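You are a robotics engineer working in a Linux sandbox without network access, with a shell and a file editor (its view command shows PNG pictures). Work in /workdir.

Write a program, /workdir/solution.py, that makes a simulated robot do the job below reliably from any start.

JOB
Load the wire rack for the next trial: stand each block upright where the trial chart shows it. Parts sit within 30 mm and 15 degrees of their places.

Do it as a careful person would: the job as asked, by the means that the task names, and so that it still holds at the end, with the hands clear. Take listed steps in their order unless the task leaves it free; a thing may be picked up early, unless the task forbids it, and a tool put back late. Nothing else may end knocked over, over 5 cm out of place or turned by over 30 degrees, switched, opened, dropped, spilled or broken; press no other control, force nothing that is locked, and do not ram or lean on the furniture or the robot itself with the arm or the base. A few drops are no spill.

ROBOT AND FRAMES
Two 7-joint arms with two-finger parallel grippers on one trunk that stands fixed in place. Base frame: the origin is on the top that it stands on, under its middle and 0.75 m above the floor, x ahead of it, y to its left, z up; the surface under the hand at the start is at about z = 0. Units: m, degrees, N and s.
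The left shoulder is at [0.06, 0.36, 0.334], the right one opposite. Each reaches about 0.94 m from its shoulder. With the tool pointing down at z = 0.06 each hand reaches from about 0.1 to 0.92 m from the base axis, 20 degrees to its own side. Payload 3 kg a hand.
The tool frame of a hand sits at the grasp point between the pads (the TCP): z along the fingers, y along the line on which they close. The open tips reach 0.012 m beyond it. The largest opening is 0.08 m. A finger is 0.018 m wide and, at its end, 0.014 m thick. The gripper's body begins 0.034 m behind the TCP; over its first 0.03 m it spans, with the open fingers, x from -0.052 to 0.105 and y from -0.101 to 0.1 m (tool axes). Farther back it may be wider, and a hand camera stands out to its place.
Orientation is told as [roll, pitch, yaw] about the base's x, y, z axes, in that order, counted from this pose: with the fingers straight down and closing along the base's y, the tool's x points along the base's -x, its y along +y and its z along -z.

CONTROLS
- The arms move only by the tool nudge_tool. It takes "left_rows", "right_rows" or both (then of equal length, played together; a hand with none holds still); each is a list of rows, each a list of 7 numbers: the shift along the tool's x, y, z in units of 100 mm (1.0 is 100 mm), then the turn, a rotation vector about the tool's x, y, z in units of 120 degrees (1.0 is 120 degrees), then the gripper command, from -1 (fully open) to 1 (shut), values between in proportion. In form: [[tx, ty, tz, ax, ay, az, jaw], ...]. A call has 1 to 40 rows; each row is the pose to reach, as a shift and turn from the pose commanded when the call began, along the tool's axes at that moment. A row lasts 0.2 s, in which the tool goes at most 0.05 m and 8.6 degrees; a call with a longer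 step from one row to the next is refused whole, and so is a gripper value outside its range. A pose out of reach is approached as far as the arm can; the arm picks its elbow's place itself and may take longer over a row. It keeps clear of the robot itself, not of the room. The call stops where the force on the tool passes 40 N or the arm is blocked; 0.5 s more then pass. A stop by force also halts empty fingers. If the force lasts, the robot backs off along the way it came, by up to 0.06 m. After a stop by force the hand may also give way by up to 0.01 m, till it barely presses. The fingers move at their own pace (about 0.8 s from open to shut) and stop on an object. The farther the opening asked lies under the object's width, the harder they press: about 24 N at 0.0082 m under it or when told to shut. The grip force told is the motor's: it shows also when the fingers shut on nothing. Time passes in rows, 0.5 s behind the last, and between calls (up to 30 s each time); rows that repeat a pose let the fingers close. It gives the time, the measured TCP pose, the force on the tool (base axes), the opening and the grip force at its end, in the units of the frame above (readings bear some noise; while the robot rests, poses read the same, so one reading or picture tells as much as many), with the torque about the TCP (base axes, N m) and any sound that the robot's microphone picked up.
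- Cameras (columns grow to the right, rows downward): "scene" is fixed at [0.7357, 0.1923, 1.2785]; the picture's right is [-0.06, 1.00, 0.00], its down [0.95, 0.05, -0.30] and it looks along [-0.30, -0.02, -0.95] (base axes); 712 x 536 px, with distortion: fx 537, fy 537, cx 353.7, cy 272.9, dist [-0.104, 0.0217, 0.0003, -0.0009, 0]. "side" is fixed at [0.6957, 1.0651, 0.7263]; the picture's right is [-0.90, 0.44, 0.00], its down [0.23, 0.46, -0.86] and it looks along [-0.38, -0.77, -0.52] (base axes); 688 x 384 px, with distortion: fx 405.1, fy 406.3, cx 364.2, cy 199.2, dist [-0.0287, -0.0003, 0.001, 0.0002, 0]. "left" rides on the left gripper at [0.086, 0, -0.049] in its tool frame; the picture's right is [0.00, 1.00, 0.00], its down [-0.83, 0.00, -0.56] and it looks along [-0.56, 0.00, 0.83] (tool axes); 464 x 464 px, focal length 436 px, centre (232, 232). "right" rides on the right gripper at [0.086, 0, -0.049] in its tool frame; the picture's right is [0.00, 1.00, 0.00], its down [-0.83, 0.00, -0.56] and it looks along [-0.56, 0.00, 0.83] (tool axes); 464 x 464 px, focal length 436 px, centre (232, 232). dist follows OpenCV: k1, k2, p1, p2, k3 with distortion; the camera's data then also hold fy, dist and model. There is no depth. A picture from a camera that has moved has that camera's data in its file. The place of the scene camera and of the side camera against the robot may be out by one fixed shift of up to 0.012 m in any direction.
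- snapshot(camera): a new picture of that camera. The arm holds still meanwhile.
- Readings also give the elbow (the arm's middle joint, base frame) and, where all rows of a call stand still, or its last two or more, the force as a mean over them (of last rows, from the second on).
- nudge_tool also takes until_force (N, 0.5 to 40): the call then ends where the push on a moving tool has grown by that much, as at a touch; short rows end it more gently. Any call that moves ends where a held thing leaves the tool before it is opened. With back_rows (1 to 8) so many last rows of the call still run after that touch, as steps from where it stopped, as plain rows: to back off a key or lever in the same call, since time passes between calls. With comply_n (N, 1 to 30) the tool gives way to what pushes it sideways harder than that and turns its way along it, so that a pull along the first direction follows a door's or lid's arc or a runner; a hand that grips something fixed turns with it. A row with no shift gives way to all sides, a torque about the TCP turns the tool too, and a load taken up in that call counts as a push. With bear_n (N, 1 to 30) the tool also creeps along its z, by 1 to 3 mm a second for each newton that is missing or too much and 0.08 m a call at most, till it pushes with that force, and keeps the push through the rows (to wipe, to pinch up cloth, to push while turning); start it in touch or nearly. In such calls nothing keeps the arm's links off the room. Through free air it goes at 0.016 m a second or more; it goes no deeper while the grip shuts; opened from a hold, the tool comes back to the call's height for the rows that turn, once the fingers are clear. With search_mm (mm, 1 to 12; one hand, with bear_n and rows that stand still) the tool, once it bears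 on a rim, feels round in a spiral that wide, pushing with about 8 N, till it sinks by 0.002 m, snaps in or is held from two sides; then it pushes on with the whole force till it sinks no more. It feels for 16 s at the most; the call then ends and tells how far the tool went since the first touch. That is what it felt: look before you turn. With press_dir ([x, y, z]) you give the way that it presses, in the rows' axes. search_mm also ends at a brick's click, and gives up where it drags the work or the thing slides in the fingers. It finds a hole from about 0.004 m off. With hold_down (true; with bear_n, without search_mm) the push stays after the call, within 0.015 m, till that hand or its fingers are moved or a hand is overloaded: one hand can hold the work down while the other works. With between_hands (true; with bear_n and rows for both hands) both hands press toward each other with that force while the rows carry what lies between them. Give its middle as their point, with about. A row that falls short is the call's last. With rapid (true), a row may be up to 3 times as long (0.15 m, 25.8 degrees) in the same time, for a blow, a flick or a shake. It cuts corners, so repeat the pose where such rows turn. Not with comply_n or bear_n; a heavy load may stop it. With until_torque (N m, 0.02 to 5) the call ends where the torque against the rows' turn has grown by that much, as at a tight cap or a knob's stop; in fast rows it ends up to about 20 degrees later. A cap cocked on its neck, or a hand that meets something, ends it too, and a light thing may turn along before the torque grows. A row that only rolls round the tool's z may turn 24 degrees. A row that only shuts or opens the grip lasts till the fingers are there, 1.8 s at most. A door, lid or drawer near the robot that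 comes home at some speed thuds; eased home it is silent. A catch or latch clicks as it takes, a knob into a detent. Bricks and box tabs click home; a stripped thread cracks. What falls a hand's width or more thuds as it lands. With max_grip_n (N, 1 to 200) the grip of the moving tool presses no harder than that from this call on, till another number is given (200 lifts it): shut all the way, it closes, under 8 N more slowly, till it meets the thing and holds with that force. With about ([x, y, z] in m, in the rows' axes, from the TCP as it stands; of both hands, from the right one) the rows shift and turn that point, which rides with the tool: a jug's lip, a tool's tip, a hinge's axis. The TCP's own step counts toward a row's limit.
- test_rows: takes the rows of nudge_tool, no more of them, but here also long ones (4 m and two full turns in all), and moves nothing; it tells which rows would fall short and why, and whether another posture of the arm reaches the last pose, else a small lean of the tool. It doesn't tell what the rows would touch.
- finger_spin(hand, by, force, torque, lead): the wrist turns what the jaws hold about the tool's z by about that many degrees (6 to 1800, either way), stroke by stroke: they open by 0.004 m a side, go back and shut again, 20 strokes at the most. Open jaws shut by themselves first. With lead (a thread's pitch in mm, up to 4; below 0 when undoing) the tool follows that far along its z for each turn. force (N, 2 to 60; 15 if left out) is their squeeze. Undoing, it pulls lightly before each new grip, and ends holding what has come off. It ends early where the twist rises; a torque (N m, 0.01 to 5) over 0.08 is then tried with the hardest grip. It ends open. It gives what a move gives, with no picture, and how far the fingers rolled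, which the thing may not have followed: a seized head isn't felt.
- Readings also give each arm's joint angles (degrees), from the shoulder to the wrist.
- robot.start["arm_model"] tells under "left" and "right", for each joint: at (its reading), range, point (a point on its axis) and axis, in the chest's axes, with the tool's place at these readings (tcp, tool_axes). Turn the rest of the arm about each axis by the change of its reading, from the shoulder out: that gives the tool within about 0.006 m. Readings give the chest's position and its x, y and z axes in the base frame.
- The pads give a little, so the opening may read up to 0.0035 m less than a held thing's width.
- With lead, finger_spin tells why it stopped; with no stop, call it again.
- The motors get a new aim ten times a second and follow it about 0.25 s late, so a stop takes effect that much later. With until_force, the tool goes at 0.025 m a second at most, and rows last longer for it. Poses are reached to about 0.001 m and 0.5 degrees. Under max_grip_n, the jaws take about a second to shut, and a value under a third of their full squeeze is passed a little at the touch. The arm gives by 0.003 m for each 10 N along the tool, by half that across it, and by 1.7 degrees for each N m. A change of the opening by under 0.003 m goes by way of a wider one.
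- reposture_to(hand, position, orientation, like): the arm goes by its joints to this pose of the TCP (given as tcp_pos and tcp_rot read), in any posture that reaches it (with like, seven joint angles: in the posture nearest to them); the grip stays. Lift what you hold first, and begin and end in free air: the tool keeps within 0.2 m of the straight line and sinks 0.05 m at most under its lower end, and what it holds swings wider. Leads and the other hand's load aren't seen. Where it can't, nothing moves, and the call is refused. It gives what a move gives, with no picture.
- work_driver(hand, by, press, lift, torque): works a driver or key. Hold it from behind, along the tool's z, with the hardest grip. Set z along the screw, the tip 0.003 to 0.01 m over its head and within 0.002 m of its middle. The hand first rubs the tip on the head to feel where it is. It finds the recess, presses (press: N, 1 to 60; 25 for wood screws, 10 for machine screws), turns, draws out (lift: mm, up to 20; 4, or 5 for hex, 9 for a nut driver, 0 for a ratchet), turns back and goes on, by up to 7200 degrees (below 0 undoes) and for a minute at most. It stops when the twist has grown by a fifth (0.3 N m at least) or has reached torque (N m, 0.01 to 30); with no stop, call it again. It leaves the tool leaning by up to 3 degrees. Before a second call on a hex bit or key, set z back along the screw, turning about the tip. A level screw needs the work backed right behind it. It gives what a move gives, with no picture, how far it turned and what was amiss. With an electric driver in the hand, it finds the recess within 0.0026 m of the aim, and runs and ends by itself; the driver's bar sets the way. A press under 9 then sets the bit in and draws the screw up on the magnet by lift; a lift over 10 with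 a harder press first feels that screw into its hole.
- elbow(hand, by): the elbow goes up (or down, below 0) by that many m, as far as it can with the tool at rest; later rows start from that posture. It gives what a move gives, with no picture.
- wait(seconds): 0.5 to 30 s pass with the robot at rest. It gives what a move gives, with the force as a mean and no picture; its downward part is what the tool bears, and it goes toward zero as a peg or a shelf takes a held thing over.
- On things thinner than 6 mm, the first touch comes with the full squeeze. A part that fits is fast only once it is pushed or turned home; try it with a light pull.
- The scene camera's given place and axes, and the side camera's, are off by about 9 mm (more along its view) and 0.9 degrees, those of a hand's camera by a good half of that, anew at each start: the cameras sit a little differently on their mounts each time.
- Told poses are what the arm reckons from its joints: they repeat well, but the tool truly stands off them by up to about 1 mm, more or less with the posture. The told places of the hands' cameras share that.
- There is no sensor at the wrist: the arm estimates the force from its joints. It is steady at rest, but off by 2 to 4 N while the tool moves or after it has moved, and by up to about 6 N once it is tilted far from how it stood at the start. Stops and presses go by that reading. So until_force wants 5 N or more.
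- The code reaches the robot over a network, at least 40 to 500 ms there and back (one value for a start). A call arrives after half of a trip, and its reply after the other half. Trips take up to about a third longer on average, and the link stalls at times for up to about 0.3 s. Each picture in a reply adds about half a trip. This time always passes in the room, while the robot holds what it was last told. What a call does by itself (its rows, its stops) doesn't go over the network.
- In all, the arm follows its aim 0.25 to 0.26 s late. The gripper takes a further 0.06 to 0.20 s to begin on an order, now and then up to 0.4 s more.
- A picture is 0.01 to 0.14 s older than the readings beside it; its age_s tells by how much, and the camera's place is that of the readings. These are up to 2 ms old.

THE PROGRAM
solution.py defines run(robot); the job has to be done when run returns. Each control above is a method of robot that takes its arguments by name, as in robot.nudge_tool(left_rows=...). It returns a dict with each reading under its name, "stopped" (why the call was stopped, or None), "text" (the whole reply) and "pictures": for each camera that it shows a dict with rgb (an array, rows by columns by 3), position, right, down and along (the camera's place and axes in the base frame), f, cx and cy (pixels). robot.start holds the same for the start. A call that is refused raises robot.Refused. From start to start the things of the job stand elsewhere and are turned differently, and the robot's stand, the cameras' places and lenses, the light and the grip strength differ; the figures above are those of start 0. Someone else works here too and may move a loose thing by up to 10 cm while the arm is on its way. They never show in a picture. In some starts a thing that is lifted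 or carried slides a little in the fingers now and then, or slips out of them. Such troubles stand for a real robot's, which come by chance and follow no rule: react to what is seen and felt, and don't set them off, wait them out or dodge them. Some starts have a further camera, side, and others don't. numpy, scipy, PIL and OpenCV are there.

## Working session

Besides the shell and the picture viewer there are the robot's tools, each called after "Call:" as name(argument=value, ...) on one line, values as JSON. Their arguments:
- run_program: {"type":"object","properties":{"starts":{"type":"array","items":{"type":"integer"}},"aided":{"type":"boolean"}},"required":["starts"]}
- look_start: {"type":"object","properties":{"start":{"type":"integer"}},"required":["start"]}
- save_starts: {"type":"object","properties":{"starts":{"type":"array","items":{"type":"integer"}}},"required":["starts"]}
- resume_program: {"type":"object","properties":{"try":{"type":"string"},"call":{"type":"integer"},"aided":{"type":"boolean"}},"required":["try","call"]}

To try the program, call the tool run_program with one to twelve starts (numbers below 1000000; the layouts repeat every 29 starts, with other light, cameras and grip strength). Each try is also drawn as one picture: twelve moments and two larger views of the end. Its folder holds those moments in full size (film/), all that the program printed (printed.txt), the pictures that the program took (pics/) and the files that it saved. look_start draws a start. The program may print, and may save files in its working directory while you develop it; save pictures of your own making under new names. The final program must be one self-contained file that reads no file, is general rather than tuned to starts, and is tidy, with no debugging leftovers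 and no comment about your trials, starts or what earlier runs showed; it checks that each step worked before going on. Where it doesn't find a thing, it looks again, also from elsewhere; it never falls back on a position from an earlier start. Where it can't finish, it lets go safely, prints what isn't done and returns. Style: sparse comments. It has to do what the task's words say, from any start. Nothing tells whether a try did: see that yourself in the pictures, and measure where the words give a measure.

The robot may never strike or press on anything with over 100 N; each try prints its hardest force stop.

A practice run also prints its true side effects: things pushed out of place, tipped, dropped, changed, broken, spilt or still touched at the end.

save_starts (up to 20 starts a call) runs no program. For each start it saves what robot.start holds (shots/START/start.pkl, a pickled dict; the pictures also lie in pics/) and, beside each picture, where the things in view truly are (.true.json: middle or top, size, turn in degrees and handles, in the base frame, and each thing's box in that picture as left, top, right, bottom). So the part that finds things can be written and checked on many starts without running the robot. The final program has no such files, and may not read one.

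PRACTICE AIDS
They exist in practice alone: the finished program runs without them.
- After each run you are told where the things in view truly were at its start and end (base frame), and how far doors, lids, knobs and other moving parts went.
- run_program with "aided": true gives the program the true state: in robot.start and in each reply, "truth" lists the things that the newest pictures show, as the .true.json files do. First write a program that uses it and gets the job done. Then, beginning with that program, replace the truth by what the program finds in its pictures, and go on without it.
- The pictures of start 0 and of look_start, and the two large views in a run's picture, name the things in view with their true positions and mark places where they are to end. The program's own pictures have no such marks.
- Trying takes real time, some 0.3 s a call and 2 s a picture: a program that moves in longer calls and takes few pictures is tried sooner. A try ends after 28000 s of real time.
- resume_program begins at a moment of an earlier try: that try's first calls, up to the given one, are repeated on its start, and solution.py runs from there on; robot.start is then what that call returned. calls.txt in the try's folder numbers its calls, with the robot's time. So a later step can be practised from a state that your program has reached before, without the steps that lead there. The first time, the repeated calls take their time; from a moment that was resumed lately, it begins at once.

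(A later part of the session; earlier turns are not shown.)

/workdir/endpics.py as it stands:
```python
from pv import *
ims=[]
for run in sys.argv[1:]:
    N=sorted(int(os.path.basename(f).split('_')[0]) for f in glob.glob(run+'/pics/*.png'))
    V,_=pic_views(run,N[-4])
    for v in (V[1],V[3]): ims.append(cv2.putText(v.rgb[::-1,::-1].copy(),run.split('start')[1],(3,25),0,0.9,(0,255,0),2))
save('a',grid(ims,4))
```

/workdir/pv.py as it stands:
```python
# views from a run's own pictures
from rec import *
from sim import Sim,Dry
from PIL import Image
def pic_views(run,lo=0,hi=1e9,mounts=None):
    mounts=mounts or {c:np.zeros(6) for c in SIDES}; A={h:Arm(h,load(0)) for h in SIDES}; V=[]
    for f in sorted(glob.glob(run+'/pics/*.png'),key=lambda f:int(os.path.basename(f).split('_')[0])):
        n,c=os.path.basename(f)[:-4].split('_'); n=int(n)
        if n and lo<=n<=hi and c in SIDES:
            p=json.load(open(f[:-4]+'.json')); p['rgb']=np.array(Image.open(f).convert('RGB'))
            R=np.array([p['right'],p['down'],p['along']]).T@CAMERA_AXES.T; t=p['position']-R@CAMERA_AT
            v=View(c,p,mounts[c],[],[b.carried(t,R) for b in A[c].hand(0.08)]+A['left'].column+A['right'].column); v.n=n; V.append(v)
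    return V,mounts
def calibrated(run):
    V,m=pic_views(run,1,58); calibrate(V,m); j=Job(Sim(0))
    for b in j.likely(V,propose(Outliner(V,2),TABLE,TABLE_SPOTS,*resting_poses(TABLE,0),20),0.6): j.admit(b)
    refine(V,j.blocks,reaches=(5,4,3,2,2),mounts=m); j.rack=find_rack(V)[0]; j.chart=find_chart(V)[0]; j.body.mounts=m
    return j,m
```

View /workdir/v/a.png

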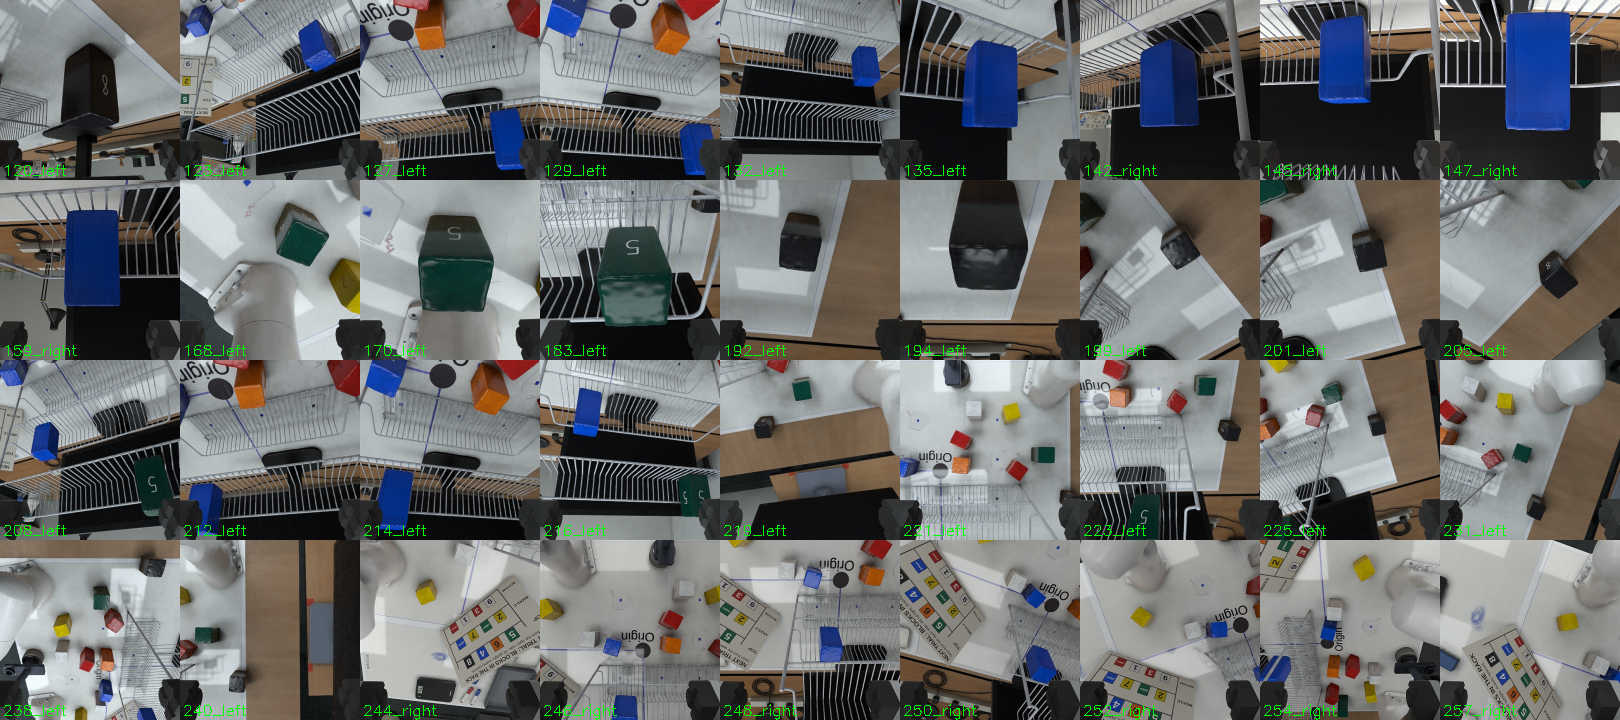

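Call:
run_program(starts=[99,100,102,103,104,105,106,107,108,109,110,121])

```text
start 99: the program ran to its end; ended at 1188 s after 455 calls; force stops 0; side effects: none; picture: runs/021_start99/film.png
truly, at the start (base frame, m): block middle [0.182, -0.062, 0.052], turned -74.0 degrees; block middle [0.189, 0.064, 0.052], turned -83.0 degrees; block middle [0.234, -0.243, 0.052], turned -166.0 degrees; block middle [0.513, 0.417, 0.052], turned -105.0 degrees; block middle [0.354, -0.051, 0.05], turned 45.0 degrees; block middle [0.307, 0.408, 0.054], turned -176.0 degrees; block middle [0.304, 0.32, 0.053], turned 175.0 degrees; block middle [0.519, 0.25, 0.265], turned 8.0 degrees; block middle [0.201, -0.41, 0.052], turned 106.0 degrees; block middle [0.218, 0.366, 0.05], turned -21.0 degrees; block middle [0.352, 0.091, 0.051], turned 28.0 degrees; block middle [0.134, -0.204, 0.052], turned 114.0 degrees; wire basket rack middle [0.523, 0.101, 0.24], turned 1.0 degrees; table monitor screen middle [0.762, 0.157, 0.329], turned to 0.1 degrees (shut -12.0, open 4.0); depth camera head middle [0.359, 0.856, 0.536], turned to 0.3 degrees (shut -27.0, open 10.0)
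truly, at the end (base frame, m): block middle [0.533, 0.25, 0.469], turned 0.0 degrees; block middle [0.535, 0.152, 0.469], turned -90.0 degrees; block middle [0.533, 0.051, 0.469], turned 1.0 degrees; block middle [0.534, -0.05, 0.469], turned 0.0 degrees; block middle [0.521, 0.242, 0.261], turned 5.0 degrees; block middle [0.521, 0.147, 0.264], turned -89.0 degrees; block middle [0.522, 0.053, 0.263], turned 90.0 degrees; block middle [0.522, -0.04, 0.265], turned -3.0 degrees; block middle [0.503, 0.241, 0.058], turned -84.0 degrees; block middle [0.508, 0.147, 0.056], turned 91.0 degrees; block middle [0.509, 0.053, 0.057], turned 0.0 degrees; block middle [0.506, -0.04, 0.058], turned -95.0 degrees; depth camera head middle [0.359, 0.856, 0.536], turned to 0.3 degrees (shut -27.0, open 10.0)
truly, parts that move: table monitor screen turns from -12 (shut) to 4 (open) degrees: 0.1 at the start, 0.1 to 0.1 on the way, 0.1 at the end; depth camera head turns from -27 (shut) to 10 (open) degrees: 0.3 at the start, 0.3 to 0.3 on the way, 0.3 at the end; back monitor screen turns from -12 (shut) to 4 (open) degrees: 0 at the start, 0 to 0 on the way, 0 at the end; table monitor power key slides from 0 (shut) to 2 (open) mm: -0 at the start, -0 to -0 on the way, -0 at the end
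The block for place 3 of the bottom shelf: it is not seen where it should be
All blocks stand where the chart shows them.

start 100: the program ran to its end; ended at 1275 s after 503 calls; force stops 0; side effects: none; picture: runs/021_start100/film.png
truly, at the start (base frame, m): block middle [0.206, 0.115, 0.052], turned -53.0 degrees; block middle [0.197, 0.272, 0.052], turned 112.0 degrees; block middle [0.208, -0.209, 0.052], turned 174.0 degrees; block middle [0.559, 0.387, 0.052], turned 93.0 degrees; block middle [0.253, -0.353, 0.05], turned 103.0 degrees; block middle [0.239, 0.454, 0.054], turned -134.0 degrees; block middle [0.371, 0.175, 0.053], turned -111.0 degrees; block middle [0.469, 0.028, 0.268], turned -37.0 degrees; block middle [0.363, -0.061, 0.052], turned 154.0 degrees; block middle [0.361, 0.263, 0.05], turned -167.0 degrees; block middle [0.339, 0.074, 0.051], turned -165.0 degrees; block middle [0.345, -0.178, 0.052], turned 19.0 degrees; wire basket rack middle [0.523, 0.051, 0.24], turned 1.0 degrees; depth camera head middle [0.359, 0.806, 0.536], turned to 0.3 degrees (shut -27.0, open 10.0); depth camera middle [0.359, 0.814, 0.475], turned -1.0 degrees; table monitor screen middle [0.762, 0.107, 0.329], turned to 0.1 degrees (shut -12.0, open 4.0)
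truly, at the end (base frame, m): block middle [0.534, 0.2, 0.469], turned -89.0 degrees; block middle [0.535, 0.102, 0.469], turned 1.0 degrees; block middle [0.535, 0.001, 0.469], turned -89.0 degrees; block middle [0.539, -0.099, 0.469], turned -90.0 degrees; block middle [0.519, 0.192, 0.261], turned -84.0 degrees; block middle [0.52, 0.099, 0.264], turned 1.0 degrees; block middle [0.523, 0.005, 0.263], turned 1.0 degrees; block middle [0.524, -0.089, 0.265], turned -4.0 degrees; block middle [0.505, 0.192, 0.058], turned 96.0 degrees; block middle [0.508, 0.098, 0.056], turned -89.0 degrees; block middle [0.507, 0.004, 0.057], turned -89.0 degrees; block middle [0.508, -0.09, 0.058], turned 86.0 degrees; depth camera head middle [0.359, 0.806, 0.536], turned to 0.3 degrees (shut -27.0, open 10.0); depth camera middle [0.359, 0.814, 0.475], turned -1.0 degrees
truly, parts that move: depth camera head turns from -27 (shut) to 10 (open) degrees: 0.3 at the start, 0.3 to 0.3 on the way, 0.3 at the end; table monitor screen turns from -12 (shut) to 4 (open) degrees: 0.1 at the start, 0.1 to 0.1 on the way, 0.1 at the end; back monitor screen turns from -12 (shut) to 4 (open) degrees: 0 at the start, 0 to 0 on the way, 0 at the end; table monitor power key slides from 0 (shut) to 2 (open) mm: -0 at the start, -0 to -0 on the way, -0 at the end
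The block for place 2 of the bottom shelf: it is not seen where it should be
All blocks stand where the chart shows them.

start 102: the program ran to its end; ended at 1489 s after 545 calls; force stops 0; side effects: none; picture: runs/021_start102/film.png
truly, at the start (base frame, m): block middle [0.116, 0.047, 0.052], turned 37.0 degrees; block middle [0.242, 0.353, 0.052], turned 177.0 degrees; block middle [0.306, -0.158, 0.052], turned 50.0 degrees; block middle [0.498, 0.52, 0.052], turned 90.0 degrees; block middle [0.313, -0.022, 0.05], turned -177.0 degrees; block middle [0.153, 0.448, 0.054], turned 53.0 degrees; block middle [0.35, 0.365, 0.053], turned 7.0 degrees; block middle [0.519, 0.35, 0.265], turned 8.0 degrees; block middle [0.183, -0.093, 0.052], turned 145.0 degrees; block middle [0.263, 0.598, 0.05], turned 117.0 degrees; block middle [0.376, 0.283, 0.051], turned 31.0 degrees; block middle [0.337, 0.191, 0.052], turned -175.0 degrees; trial chart middle [0.59, -0.278, 0.124], turned -137.0 degrees; wire basket rack middle [0.523, 0.201, 0.24], turned 1.0 degrees
truly, at the end (base frame, m): block middle [0.535, 0.351, 0.469], turned 1.0 degrees; block middle [0.534, 0.251, 0.469], turned 0.0 degrees; block middle [0.534, 0.151, 0.469], turned 90.0 degrees; block middle [0.537, 0.051, 0.469], turned 91.0 degrees; block middle [0.519, 0.342, 0.261], turned -84.0 degrees; block middle [0.521, 0.247, 0.264], turned -179.0 degrees; block middle [0.514, 0.154, 0.264], turned 91.0 degrees; block middle [0.525, 0.059, 0.265], turned -3.0 degrees; block middle [0.506, 0.34, 0.058], turned 5.0 degrees; block middle [0.499, 0.248, 0.056], turned -84.0 degrees; block middle [0.508, 0.153, 0.057], turned 2.0 degrees; block middle [0.51,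 0.06, 0.058], turned 86.0 degrees
truly, parts that move: depth camera head turns from -27 (shut) to 10 (open) degrees: 0.3 at the start, 0.3 to 0.3 on the way, 0.3 at the end; table monitor screen turns from -12 (shut) to 4 (open) degrees: 0.1 at the start, 0.1 to 0.1 on the way, 0.1 at the end; back monitor screen turns from -12 (shut) to 4 (open) degrees: 0 at the start, 0 to 0 on the way, 0 at the end; table monitor power key slides from 0 (shut) to 2 (open) mm: -0 at the start, -0 to -0 on the way, -0 at the end
The block for place 2 of the middle shelf: it is not seen where it should be
The block for place 4 of the bottom shelf: it has left the hand
All blocks stand where the chart shows them.

start 103: the program ran to its end; ended at 1047 s after 440 calls; force stops 0; side effects: none; picture: runs/021_start103/film.png
truly, at the start (base frame, m): block middle [0.221, -0.02, 0.052], turned -11.0 degrees; block middle [0.377, 0.237, 0.052], turned 124.0 degrees; block middle [0.279, -0.223, 0.052], turned -39.0 degrees; block middle [0.523, 0.309, 0.052], turned 24.0 degrees; block middle [0.282, -0.469, 0.05], turned 119.0 degrees; block middle [0.229, 0.357, 0.054], turned -65.0 degrees; block middle [0.215, 0.242, 0.053], turned 61.0 degrees; block middle [0.519, 0.15, 0.265], turned 8.0 degrees; block middle [0.173, -0.279, 0.052], turned -151.0 degrees; block middle [0.433, 0.403, 0.05], turned -148.0 degrees; block middle [0.35, 0.057, 0.051], turned -10.0 degrees; block middle [0.376, -0.072, 0.052], turned 131.0 degrees; wire basket rack middle [0.523, 0.001, 0.24], turned 1.0 degrees; depth camera head middle [0.359, 0.756, 0.536], turned to 0.3 degrees (shut -27.0, open 10.0); table monitor screen middle [0.762, 0.057, 0.329], turned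 to 0.1 degrees (shut -12.0, open 4.0); depth camera middle [0.359, 0.764, 0.475], turned -1.0 degrees
truly, at the end (base frame, m): block middle [0.536, 0.15, 0.469], turned 90.0 degrees; block middle [0.536, 0.05, 0.469], turned 90.0 degrees; block middle [0.536, -0.049, 0.469], turned 0.0 degrees; block middle [0.535, -0.15, 0.469], turned 90.0 degrees; block middle [0.52, 0.142, 0.261], turned 6.0 degrees; block middle [0.523, 0.048, 0.264], turned 90.0 degrees; block middle [0.522, -0.046, 0.263], turned 0.0 degrees; block middle [0.523, -0.141, 0.265], turned -4.0 degrees; block middle [0.509, 0.142, 0.057], turned 6.0 degrees; block middle [0.507, 0.048, 0.056], turned -90.0 degrees; block middle [0.51, -0.046, 0.056], turned -90.0 degrees; block middle [0.509, -0.141, 0.058], turned 86.0 degrees; depth camera head middle [0.359, 0.756, 0.536], turned to 0.3 degrees (shut -27.0, open 10.0); depth camera middle [0.359, 0.764, 0.475], turned -1.0 degrees; back monitor screen middle [0.316, 0.773, 0.307], turned to 0.0 degrees (shut -12.0, open 4.0)
truly, parts that move: depth camera head turns from -27 (shut) to 10 (open) degrees: 0.3 at the start, 0.3 to 0.3 on the way, 0.3 at the end; table monitor screen turns from -12 (shut) to 4 (open) degrees: 0.1 at the start, 0.1 to 0.1 on the way, 0.1 at the end; back monitor screen turns from -12 (shut) to 4 (open) degrees: 0 at the start, 0 to 0 on the way, 0 at the end; table monitor power key slides from 0 (shut) to 2 (open) mm: -0 at the start, -0 to -0 on the way, -0 at the end
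The block for place 1 of the bottom shelf: it is not seen where it should be
The block for place 4 of the bottom shelf: it is not seen where it should be
The block for place 4 of the top shelf: it is not seen where it should be
All blocks stand where the chart shows them.

start 104: the program ran to its end; ended at 1693 s after 651 calls; force stops 0; side effects: none; picture: runs/021_start104/film.png
truly, at the start (base frame, m): block middle [0.327, 0.084, 0.052], turned 75.0 degrees; block middle [0.199, 0.443, 0.052], turned 140.0 degrees; block middle [0.386, 0.18, 0.052], turned -132.0 degrees; block middle [0.491, 0.73, 0.052], turned -46.0 degrees; block middle [0.309, -0.109, 0.05], turned 31.0 degrees; block middle [0.107, 0.729, 0.054], turned 2.0 degrees; block middle [0.229, 0.79, 0.053], turned 157.0 degrees; block middle [0.519, 0.55, 0.265], turned 8.0 degrees; block middle [0.386, 0.421, 0.052], turned 92.0 degrees; block middle [0.171, 0.64, 0.05], turned 96.0 degrees; block middle [0.281, 0.537, 0.051], turned -164.0 degrees; block middle [0.135, 0.074, 0.052], turned -41.0 degrees; wire basket rack middle [0.523, 0.401, 0.24], turned 1.0 degrees
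truly, at the end (base frame, m): block middle [0.533, 0.552, 0.469], turned -89.0 degrees; block middle [0.533, 0.452, 0.469], turned -89.0 degrees; block middle [0.536, 0.351, 0.469], turned -89.0 degrees; block middle [0.537, 0.251, 0.469], turned 1.0 degrees; block middle [0.518, 0.543, 0.261], turned 6.0 degrees; block middle [0.519, 0.448, 0.265], turned 1.0 degrees; block middle [0.515, 0.355, 0.264], turned -89.0 degrees; block middle [0.524, 0.259, 0.265], turned -4.0 degrees; block middle [0.507, 0.542, 0.058], turned 96.0 degrees; block middle [0.499, 0.447, 0.056], turned 85.0 degrees; block middle [0.508, 0.354, 0.057], turned -89.0 degrees; block middle [0.508, 0.259, 0.058], turned 176.0 degrees
truly, parts that move: table monitor screen turns from -12 (shut) to 4 (open) degrees: 0.1 at the start, 0.1 to 0.1 on the way, 0.1 at the end; back monitor screen turns from -12 (shut) to 4 (open) degrees: 0 at the start, 0 to 0 on the way, 0 at the end; depth camera head turns from -27 (shut) to 10 (open) degrees: 0.3 at the start, 0.3 to 0.3 on the way, 0.3 at the end; table monitor power key slides from 0 (shut) to 2 (open) mm: -0 at the start, -0 to -0 on the way, -0 at the end
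The block for place 1 of the top shelf: it is not seen where it should be
The block for place 2 of the middle shelf: stopped in row 9 (left hand): the force on the tool changed by as much as was asked; the commanded pose now lies on the row's line, as far along as the tool got
The block for place 1 of the bottom shelf: it is not seen where it should be
The block for place 1 of the middle shelf: no way found
All blocks stand where the chart shows them.

start 105: the program ran to its end; ended at 1964 s after 699 calls; force stops 0; side effects: none; picture: runs/021_start105/film.png
truly, at the start (base frame, m): block middle [0.272, -0.181, 0.052], turned -6.0 degrees; block middle [0.194, 0.401, 0.052], turned 82.0 degrees; block middle [0.143, -0.161, 0.052], turned 36.0 degrees; block middle [0.522, 0.537, 0.052], turned -126.0 degrees; block middle [0.225, -0.375, 0.05], turned -24.0 degrees; block middle [0.34, 0.448, 0.054], turned 163.0 degrees; block middle [0.302, 0.639, 0.053], turned 8.0 degrees; block middle [0.519, 0.35, 0.265], turned 8.0 degrees; block middle [0.357, 0.154, 0.052], turned -162.0 degrees; block middle [0.415, 0.601, 0.05], turned -66.0 degrees; block middle [0.303, 0.289, 0.051], turned 87.0 degrees; block middle [0.208, -0.008, 0.052], turned -119.0 degrees; wire basket rack middle [0.523, 0.201, 0.24], turned 1.0 degrees; table monitor screen middle [0.762, 0.257, 0.329], turned to 0.1 degrees (shut -12.0, open 4.0)
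truly, at the end (base frame, m): block middle [0.533, 0.35, 0.469], turned 90.0 degrees; block middle [0.53, 0.251, 0.469], turned 90.0 degrees; block middle [0.535, 0.15, 0.469], turned 91.0 degrees; block middle [0.533, 0.051, 0.469], turned 1.0 degrees; block middle [0.52, 0.341, 0.261], turned 95.0 degrees; block middle [0.519, 0.247, 0.265], turned 0.0 degrees; block middle [0.52, 0.153, 0.264], turned 1.0 degrees; block middle [0.523, 0.059, 0.265], turned -4.0 degrees; block middle [0.504, 0.336, 0.058], turned 90.0 degrees; block middle [0.5, 0.247, 0.056], turned 95.0 degrees; block middle [0.501, 0.152, 0.057], turned -5.0 degrees; block middle [0.506, 0.064, 0.058], turned 91.0 degrees
truly, parts that move: table monitor screen turns from -12 (shut) to 4 (open) degrees: 0.1 at the start, 0.1 to 0.1 on the way, 0.1 at the end; depth camera head turns from -27 (shut) to 10 (open) degrees: 0.3 at the start, 0.3 to 0.3 on the way, 0.3 at the end; back monitor screen turns from -12 (shut) to 4 (open) degrees: 0 at the start, 0 to 0 on the way, 0 at the end; table monitor power key slides from 0 (shut) to 2 (open) mm: -0 at the start, -0 to -0 on the way, -0 at the end
The block for place 3 of the middle shelf: it is not seen where it should be
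The block for place 3 of the middle shelf: it is not seen where it should be
The block for place 2 of the middle shelf: it is not seen where it should be
The block for place 3 of the bottom shelf: it is not seen where it should be
The block for place 3 of the bottom shelf: it is not seen where it should be
All blocks stand where the chart shows them.

start 106: the program ran to its end; ended at 1977 s after 840 calls; force stops 0; side effects: none; picture: runs/021_start106/film.png
truly, at the start (base frame, m): block middle [0.248, -0.074, 0.052], turned 110.0 degrees; block middle [0.161, 0.128, 0.052], turned 43.0 degrees; block middle [0.32, -0.415, 0.052], turned -86.0 degrees; block middle [0.546, 0.332, 0.052], turned -77.0 degrees; block middle [0.267, -0.291, 0.05], turned -48.0 degrees; block middle [0.383, 0.387, 0.054], turned 177.0 degrees; block middle [0.319, 0.225, 0.053], turned 19.0 degrees; block middle [0.519, 0.15, 0.265], turned 8.0 degrees; block middle [0.191, -0.465, 0.052], turned -75.0 degrees; block middle [0.159, 0.259, 0.05], turned -155.0 degrees; block middle [0.358, -0.066, 0.051], turned -11.0 degrees; block middle [0.267, 0.052, 0.052], turned 69.0 degrees; depth camera head middle [0.359, 0.756, 0.536], turned to 0.3 degrees (shut -27.0, open 10.0); depth camera middle [0.359, 0.764, 0.475], turned -1.0 degrees; wire basket rack middle [0.523, 0.001, 0.24], turned 1.0 degrees; table monitor screen middle [0.762, 0.057, 0.329], turned to 0.1 degrees (shut -12.0, open 4.0)
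truly, at the end (base frame, m): block middle [0.533, 0.152, 0.469], turned -89.0 degrees; block middle [0.534, 0.052, 0.469], turned 1.0 degrees; block middle [0.536, -0.047, 0.469], turned 91.0 degrees; block middle [0.539, -0.147, 0.469], turned 0.0 degrees; block middle [0.519, 0.143, 0.261], turned 5.0 degrees; block middle [0.522, 0.049, 0.264], turned 90.0 degrees; block middle [0.515, -0.045, 0.264], turned -89.0 degrees; block middle [0.523, -0.139, 0.265], turned -4.0 degrees; block middle [0.497, 0.139, 0.058], turned -89.0 degrees; block middle [0.497, 0.049, 0.056], turned 96.0 degrees; block middle [0.506, -0.045, 0.057], turned 1.0 degrees; block middle [0.51, -0.14, 0.058], turned 175.0 degrees; depth camera head middle [0.359, 0.756, 0.536], turned to 0.3 degrees (shut -27.0, open 10.0); depth camera middle [0.359, 0.764, 0.475], turned -1.0 degrees; back monitor screen middle [0.316, 0.773, 0.307], turned to 0.0 degrees (shut -12.0, open 4.0)
truly, parts that move: depth camera head turns from -27 (shut) to 10 (open) degrees: 0.3 at the start, 0.3 to 0.3 on the way, 0.3 at the end; table monitor screen turns from -12 (shut) to 4 (open) degrees: 0.1 at the start, 0.1 to 0.1 on the way, 0.1 at the end; back monitor screen turns from -12 (shut) to 4 (open) degrees: 0 at the start, 0 to 0 on the way, 0 at the end; table monitor power key slides from 0 (shut) to 2 (open) mm: -0 at the start, -0 to -0 on the way, -0 at the end; back monitor power key slides from 0 (shut) to 2 (open) mm: -0 at the start, -0 to -0 on the way, -0 at the end
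The block for place 2 of the top shelf: it has left the hand
The block for place 1 of the bottom shelf: the fingers missed it
The block for place 3 of the bottom shelf: stopped in row 8 (right hand): the held thing left the tool; the commanded pose is now the measured one
The block for place 3 of the bottom shelf: it is not seen where it should be
The block for place 3 of the bottom shelf: it is not seen where it should be
The block for place 3 of the bottom shelf: it is not seen where it should be
The block for place 1 of the middle shelf: stopped in row 7 (left hand): the held thing left the tool; the commanded pose is now the measured one
The block for place 2 of the middle shelf: it is not seen where it should be
All blocks stand where the chart shows them.

start 107: the program ran to its end; ended at 1062 s after 435 calls; force stops 0; side effects: none; picture: runs/021_start107/film.png
truly, at the start (base frame, m): block middle [0.315, -0.179, 0.052], turned -177.0 degrees; block middle [0.369, 0.043, 0.052], turned 32.0 degrees; block middle [0.18, -0.243, 0.052], turned 11.0 degrees; block middle [0.455, 0.401, 0.052], turned 19.0 degrees; block middle [0.193, -0.472, 0.05], turned 142.0 degrees; block middle [0.093, 0.201, 0.054], turned -17.0 degrees; block middle [0.311, 0.228, 0.053], turned 107.0 degrees; block middle [0.519, 0.15, 0.265], turned 8.0 degrees; block middle [0.349, -0.284, 0.052], turned 78.0 degrees; block middle [0.297, 0.329, 0.05], turned 173.0 degrees; block middle [0.273, 0.005, 0.051], turned 123.0 degrees; block middle [0.334, -0.098, 0.052], turned 108.0 degrees; wire basket rack middle [0.523, 0.001, 0.24], turned 1.0 degrees; table monitor screen middle [0.762, 0.057, 0.329], turned to 0.1 degrees (shut -12.0, open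 4.0); depth camera head middle [0.359, 0.756, 0.536], turned to 0.3 degrees (shut -27.0, open 10.0); depth camera middle [0.359, 0.764, 0.475], turned -1.0 degrees
truly, at the end (base frame, m): block middle [0.533, 0.152, 0.469], turned -89.0 degrees; block middle [0.534, 0.051, 0.469], turned 0.0 degrees; block middle [0.536, -0.048, 0.469], turned -89.0 degrees; block middle [0.539, -0.146, 0.469], turned 0.0 degrees; block middle [0.519, 0.144, 0.261], turned 6.0 degrees; block middle [0.521, 0.049, 0.264], turned -179.0 degrees; block middle [0.523, -0.045, 0.263], turned 2.0 degrees; block middle [0.523, -0.138, 0.265], turned -4.0 degrees; block middle [0.498, 0.138, 0.058], turned 1.0 degrees; block middle [0.498, 0.051, 0.056], turned -89.0 degrees; block middle [0.5, -0.044, 0.057], turned 85.0 degrees; block middle [0.502, -0.134, 0.059], turned -179.0 degrees; depth camera head middle [0.359, 0.756, 0.536], turned to 0.3 degrees (shut -27.0, open 10.0); depth camera middle [0.359, 0.764, 0.475], turned -1.0 degrees; back monitor screen middle [0.316, 0.773, 0.307], turned to 0.0 degrees (shut -12.0, open 4.0)
truly, parts that move: table monitor screen turns from -12 (shut) to 4 (open) degrees: 0.1 at the start, 0.1 to 0.1 on the way, 0.1 at the end; depth camera head turns from -27 (shut) to 10 (open) degrees: 0.3 at the start, 0.3 to 0.3 on the way, 0.3 at the end; back monitor screen turns from -12 (shut) to 4 (open) degrees: 0 at the start, 0 to 0 on the way, 0 at the end; table monitor power key slides from 0 (shut) to 2 (open) mm: -0 at the start, -0 to -0 on the way, -0 at the end
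The block for place 3 of the top shelf: it is not seen where it should be
All blocks stand where the chart shows them.

start 108: the program ran to its end; ended at 1913 s after 700 calls; force stops 0; side effects: none; picture: runs/021_start108/film.png
truly, at the start (base frame, m): block middle [0.125, 0.124, 0.052], turned -29.0 degrees; block middle [0.284, 0.452, 0.052], turned -112.0 degrees; block middle [0.211, -0.083, 0.052], turned -5.0 degrees; block middle [0.563, 0.492, 0.052], turned 95.0 degrees; block middle [0.096, -0.107, 0.05], turned -14.0 degrees; block middle [0.104, 0.495, 0.054], turned 87.0 degrees; block middle [0.294, 0.324, 0.053], turned 10.0 degrees; block middle [0.519, 0.3, 0.265], turned 8.0 degrees; block middle [0.321, -0.224, 0.052], turned -127.0 degrees; block middle [0.398, 0.543, 0.05], turned -117.0 degrees; block middle [0.185, 0.012, 0.051], turned 51.0 degrees; block middle [0.359, 0.111, 0.052], turned 142.0 degrees; wire basket rack middle [0.523, 0.151, 0.24], turned 1.0 degrees; table monitor screen middle [0.762, 0.207, 0.329], turned to 0.1 degrees (shut -12.0, open 4.0); table monitor power key middle [0.735, -0.039, 0.169], slid to -0.0 (shut 0.0, open 0.002)
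truly, at the end (base frame, m): block middle [0.535, 0.3, 0.469], turned 1.0 degrees; block middle [0.535, 0.2, 0.469], turned 0.0 degrees; block middle [0.535, 0.1, 0.469], turned 1.0 degrees; block middle [0.538, 0.0, 0.469], turned 0.0 degrees; block middle [0.512, 0.287, 0.261], turned 90.0 degrees; block middle [0.519, 0.196, 0.265], turned -179.0 degrees; block middle [0.523, 0.103, 0.263], turned -89.0 degrees; block middle [0.524, 0.008, 0.265], turned -4.0 degrees; block middle [0.507, 0.29, 0.058], turned 95.0 degrees; block middle [0.508, 0.196, 0.056], turned -89.0 degrees; block middle [0.508, 0.102, 0.057], turned -90.0 degrees; block middle [0.51, 0.008, 0.058], turned -95.0 degrees; depth camera head middle [0.359, 0.906, 0.536], turned to 0.3 degrees (shut -27.0, open 10.0); depth camera middle [0.359, 0.914, 0.475], turned -1.0 degrees
truly, parts that move: table monitor screen turns from -12 (shut) to 4 (open) degrees: 0.1 at the start, 0.1 to 0.1 on the way, 0.1 at the end; table monitor power key slides from 0 (shut) to 2 (open) mm: -0 at the start, -0 to -0 on the way, -0 at the end; depth camera head turns from -27 (shut) to 10 (open) degrees: 0.3 at the start, 0.3 to 0.3 on the way, 0.3 at the end; back monitor screen turns from -12 (shut) to 4 (open) degrees: 0 at the start, 0 to 0 on the way, 0 at the end
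The block for place 4 of the bottom shelf: it has slid in the fingers
The block for place 4 of the bottom shelf: it is not seen where it should be
The block for place 4 of the bottom shelf: it has slid in the fingers
The block for place 4 of the bottom shelf: stopped in row 18 (left hand): the held thing left the tool; the commanded pose is now the measured one
The block for place 3 of the bottom shelf: it is not seen where it should be
All blocks stand where the chart shows them.

start 109: the program ran to its end; ended at 2450 s after 905 calls; force stops 0; side effects: none; picture: runs/021_start109/film.png
truly, at the start (base frame, m): block middle [0.392, 0.003, 0.052], turned 176.0 degrees; block middle [0.304, 0.304, 0.052], turned -108.0 degrees; block middle [0.307, -0.269, 0.052], turned 154.0 degrees; block middle [0.483, 0.428, 0.052], turned 0.0 degrees; block middle [0.173, -0.191, 0.05], turned 76.0 degrees; block middle [0.308, 0.385, 0.054], turned -5.0 degrees; block middle [0.334, 0.482, 0.053], turned 72.0 degrees; block middle [0.519, 0.25, 0.265], turned 8.0 degrees; block middle [0.389, -0.458, 0.052], turned -157.0 degrees; block middle [0.196, 0.298, 0.05], turned 126.0 degrees; block middle [0.369, 0.142, 0.051], turned 180.0 degrees; block middle [0.234, 0.078, 0.052], turned -168.0 degrees; wire basket rack middle [0.523, 0.101, 0.24], turned 1.0 degrees; table monitor screen middle [0.762, 0.157, 0.329], turned to 0.1 degrees (shut -12.0, open 4.0); depth camera head middle [0.359, 0.856, 0.536], turned to 0.3 degrees (shut -27.0, open 10.0); back monitor screen middle [0.316, 0.873, 0.307], turned to 0.0 degrees (shut -12.0, open 4.0)
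truly, at the end (base frame, m): block middle [0.533, 0.252, 0.469], turned 0.0 degrees; block middle [0.537, 0.153, 0.469], turned 1.0 degrees; block middle [0.535, 0.051, 0.469], turned 0.0 degrees; block middle [0.538, -0.048, 0.469], turned 91.0 degrees; block middle [0.52, 0.243, 0.261], turned -84.0 degrees; block middle [0.514, 0.15, 0.265], turned -90.0 degrees; block middle [0.518, 0.055, 0.264], turned -89.0 degrees; block middle [0.521, -0.039, 0.265], turned -4.0 degrees; block middle [0.507, 0.24, 0.058], turned 90.0 degrees; block middle [0.5, 0.148, 0.056], turned -179.0 degrees; block middle [0.501, 0.055, 0.057], turned -89.0 degrees; block middle [0.509, -0.04, 0.058], turned 85.0 degrees; depth camera head middle [0.359, 0.856, 0.536], turned to 0.3 degrees (shut -27.0, open 10.0)
truly, parts that move: table monitor screen turns from -12 (shut) to 4 (open) degrees: 0.1 at the start, 0.1 to 0.1 on the way, 0.1 at the end; depth camera head turns from -27 (shut) to 10 (open) degrees: 0.3 at the start, 0.3 to 0.3 on the way, 0.3 at the end; back monitor screen turns from -12 (shut) to 4 (open) degrees: 0 at the start, 0 to 0 on the way, 0 at the end; table monitor power key slides from 0 (shut) to 2 (open) mm: -0 at the start, -0 to -0 on the way, -0 at the end
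The block for place 1 of the bottom shelf: it is not seen where it should be
The block for place 2 of the bottom shelf: stopped in row 13 (right hand): the held thing left the tool; the commanded pose is now the measured one
The block for place 2 of the bottom shelf: stopped in row 6 (right hand): the held thing left the tool; the commanded pose is now the measured one
All blocks stand where the chart shows them.

start 110: the program ran to its end; ended at 1507 s after 624 calls; force stops 0; side effects: none; picture: runs/021_start110/film.png
truly, at the start (base frame, m): block middle [0.381, -0.214, 0.052], turned 33.0 degrees; block middle [0.373, 0.008, 0.052], turned -26.0 degrees; block middle [0.222, -0.442, 0.052], turned 140.0 degrees; block middle [0.459, 0.338, 0.052], turned -135.0 degrees; block middle [0.303, -0.296, 0.05], turned -88.0 degrees; block middle [0.197, 0.19, 0.054], turned -56.0 degrees; block middle [0.39, 0.176, 0.053], turned -114.0 degrees; block middle [0.519, 0.15, 0.265], turned 8.0 degrees; block middle [0.209, 0.04, 0.052], turned 124.0 degrees; block middle [0.228, 0.315, 0.05], turned -126.0 degrees; block middle [0.379, -0.093, 0.051], turned 174.0 degrees; block middle [0.291, 0.204, 0.052], turned 45.0 degrees; wire basket rack middle [0.523, 0.001, 0.24], turned 1.0 degrees; table monitor screen middle [0.762, 0.057, 0.329], turned to 0.1 degrees (shut -12.0, open 4.0); depth camera head middle [0.359, 0.756, 0.536], turned to 0.3 degrees (shut -27.0, open 10.0); depth camera middle [0.359, 0.764, 0.475], turned -1.0 degrees
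truly, at the end (base frame, m): block middle [0.534, 0.15, 0.469], turned 1.0 degrees; block middle [0.535, 0.049, 0.469], turned 1.0 degrees; block middle [0.537, -0.05, 0.469], turned -89.0 degrees; block middle [0.537, -0.151, 0.469], turned -89.0 degrees; block middle [0.52, 0.141, 0.261], turned 6.0 degrees; block middle [0.511, 0.046, 0.265], turned -89.0 degrees; block middle [0.526, -0.048, 0.263], turned -93.0 degrees; block middle [0.524, -0.141, 0.265], turned -3.0 degrees; block middle [0.508, 0.136, 0.057], turned 1.0 degrees; block middle [0.5, 0.047, 0.056], turned -4.0 degrees; block middle [0.507, -0.048, 0.057], turned 91.0 degrees; block middle [0.502, -0.137, 0.059], turned 1.0 degrees; depth camera head middle [0.359, 0.756, 0.536], turned to 0.3 degrees (shut -27.0, open 10.0); depth camera middle [0.359, 0.764, 0.475], turned -1.0 degrees; back monitor screen middle [0.316, 0.773, 0.307], turned to 0.0 degrees (shut -12.0, open 4.0)
truly, parts that move: table monitor screen turns from -12 (shut) to 4 (open) degrees: 0.1 at the start, 0.1 to 0.1 on the way, 0.1 at the end; depth camera head turns from -27 (shut) to 10 (open) degrees: 0.3 at the start, 0.3 to 0.3 on the way, 0.3 at the end; back monitor screen turns from -12 (shut) to 4 (open) degrees: 0 at the start, 0 to 0 on the way, 0 at the end; table monitor power key slides from 0 (shut) to 2 (open) mm: -0 at the start, -0 to -0 on the way, -0 at the end
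The block for place 1 of the middle shelf: it is not seen where it should be
The block for place 1 of the middle shelf: it is not seen where it should be
The block for place 3 of the middle shelf: it has slid in the fingers
The block for place 1 of the bottom shelf: it is not seen where it should be
The block for place 3 of the bottom shelf: it is not seen where it should be
The block for place 3 of the bottom shelf: it is not seen where it should be
The block for place 2 of the middle shelf: it is not seen where it should be
All blocks stand where the chart shows them.

start 121: the program ran to its end; ended at 1076 s after 468 calls; force stops 0; side effects: none; picture: runs/021_start121/film.png
truly, at the start (base frame, m): block middle [0.374, -0.062, 0.052], turned -4.0 degrees; block middle [0.346, 0.323, 0.052], turned -7.0 degrees; block middle [0.284, 0.139, 0.052], turned -103.0 degrees; block middle [0.449, 0.641, 0.052], turned -131.0 degrees; block middle [0.136, -0.113, 0.05], turned -35.0 degrees; block middle [0.26, 0.46, 0.054], turned 154.0 degrees; block middle [0.085, 0.643, 0.053], turned -130.0 degrees; block middle [0.519, 0.45, 0.265], turned 8.0 degrees; block middle [0.187, 0.052, 0.052], turned 37.0 degrees; block middle [0.42, 0.734, 0.05], turned -175.0 degrees; block middle [0.313, 0.591, 0.051], turned -127.0 degrees; block middle [0.314, 0.033, 0.052], turned 168.0 degrees; wire basket rack middle [0.523, 0.301, 0.24], turned 1.0 degrees
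truly, at the end (base frame, m): block middle [0.531, 0.451, 0.469], turned 91.0 degrees; block middle [0.534, 0.351, 0.469], turned 1.0 degrees; block middle [0.534, 0.251, 0.469], turned 0.0 degrees; block middle [0.537, 0.151, 0.469], turned -87.0 degrees; block middle [0.511, 0.437, 0.262], turned 91.0 degrees; block middle [0.52, 0.347, 0.264], turned -89.0 degrees; block middle [0.524, 0.254, 0.263], turned -89.0 degrees; block middle [0.523, 0.16, 0.265], turned -4.0 degrees; block middle [0.499, 0.437, 0.058], turned -90.0 degrees; block middle [0.498, 0.347, 0.056], turned 91.0 degrees; block middle [0.507, 0.26, 0.057], turned -89.0 degrees; block middle [0.508, 0.159, 0.058], turned -95.0 degrees
truly, parts that move: depth camera head turns from -27 (shut) to 10 (open) degrees: 0.3 at the start, 0.3 to 0.3 on the way, 0.3 at the end; back monitor screen turns from -12 (shut) to 4 (open) degrees: 0 at the start, 0 to 0 on the way, 0 at the end; table monitor screen turns from -12 (shut) to 4 (open) degrees: 0.1 at the start, 0.1 to 0.1 on the way, 0.1 at the end; table monitor power key slides from 0 (shut) to 2 (open) mm: -0 at the start, -0 to -0 on the way, -0 at the end
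The block for place 2 of the top shelf: it is not seen where it should be
All blocks stand where the chart shows them.
```

```bash
cd /workdir; python endpics.py runs/021_start{102,104,106,108,109,110}; cp v/a.png v/e1.png; python endpics.py runs/021_start{99,100,103,105,107,121}; python - <<'EOF'
import cv2
a=cv2.imread('/workdir/v/a.png'); cv2.imwrite('/workdir/v/e2.png',cv2.resize(a,None,fx=0.75,fy=0.75,interpolation=cv2.INTER_AREA))
a=cv2.imread('/workdir/v/e1.png'); cv2.imwrite('/workdir/v/e1.png',cv2.resize(a,None,fx=0.85,fy=0.85,interpolation=cv2.INTER_AREA))
EOF
```

```text
(no output)
```

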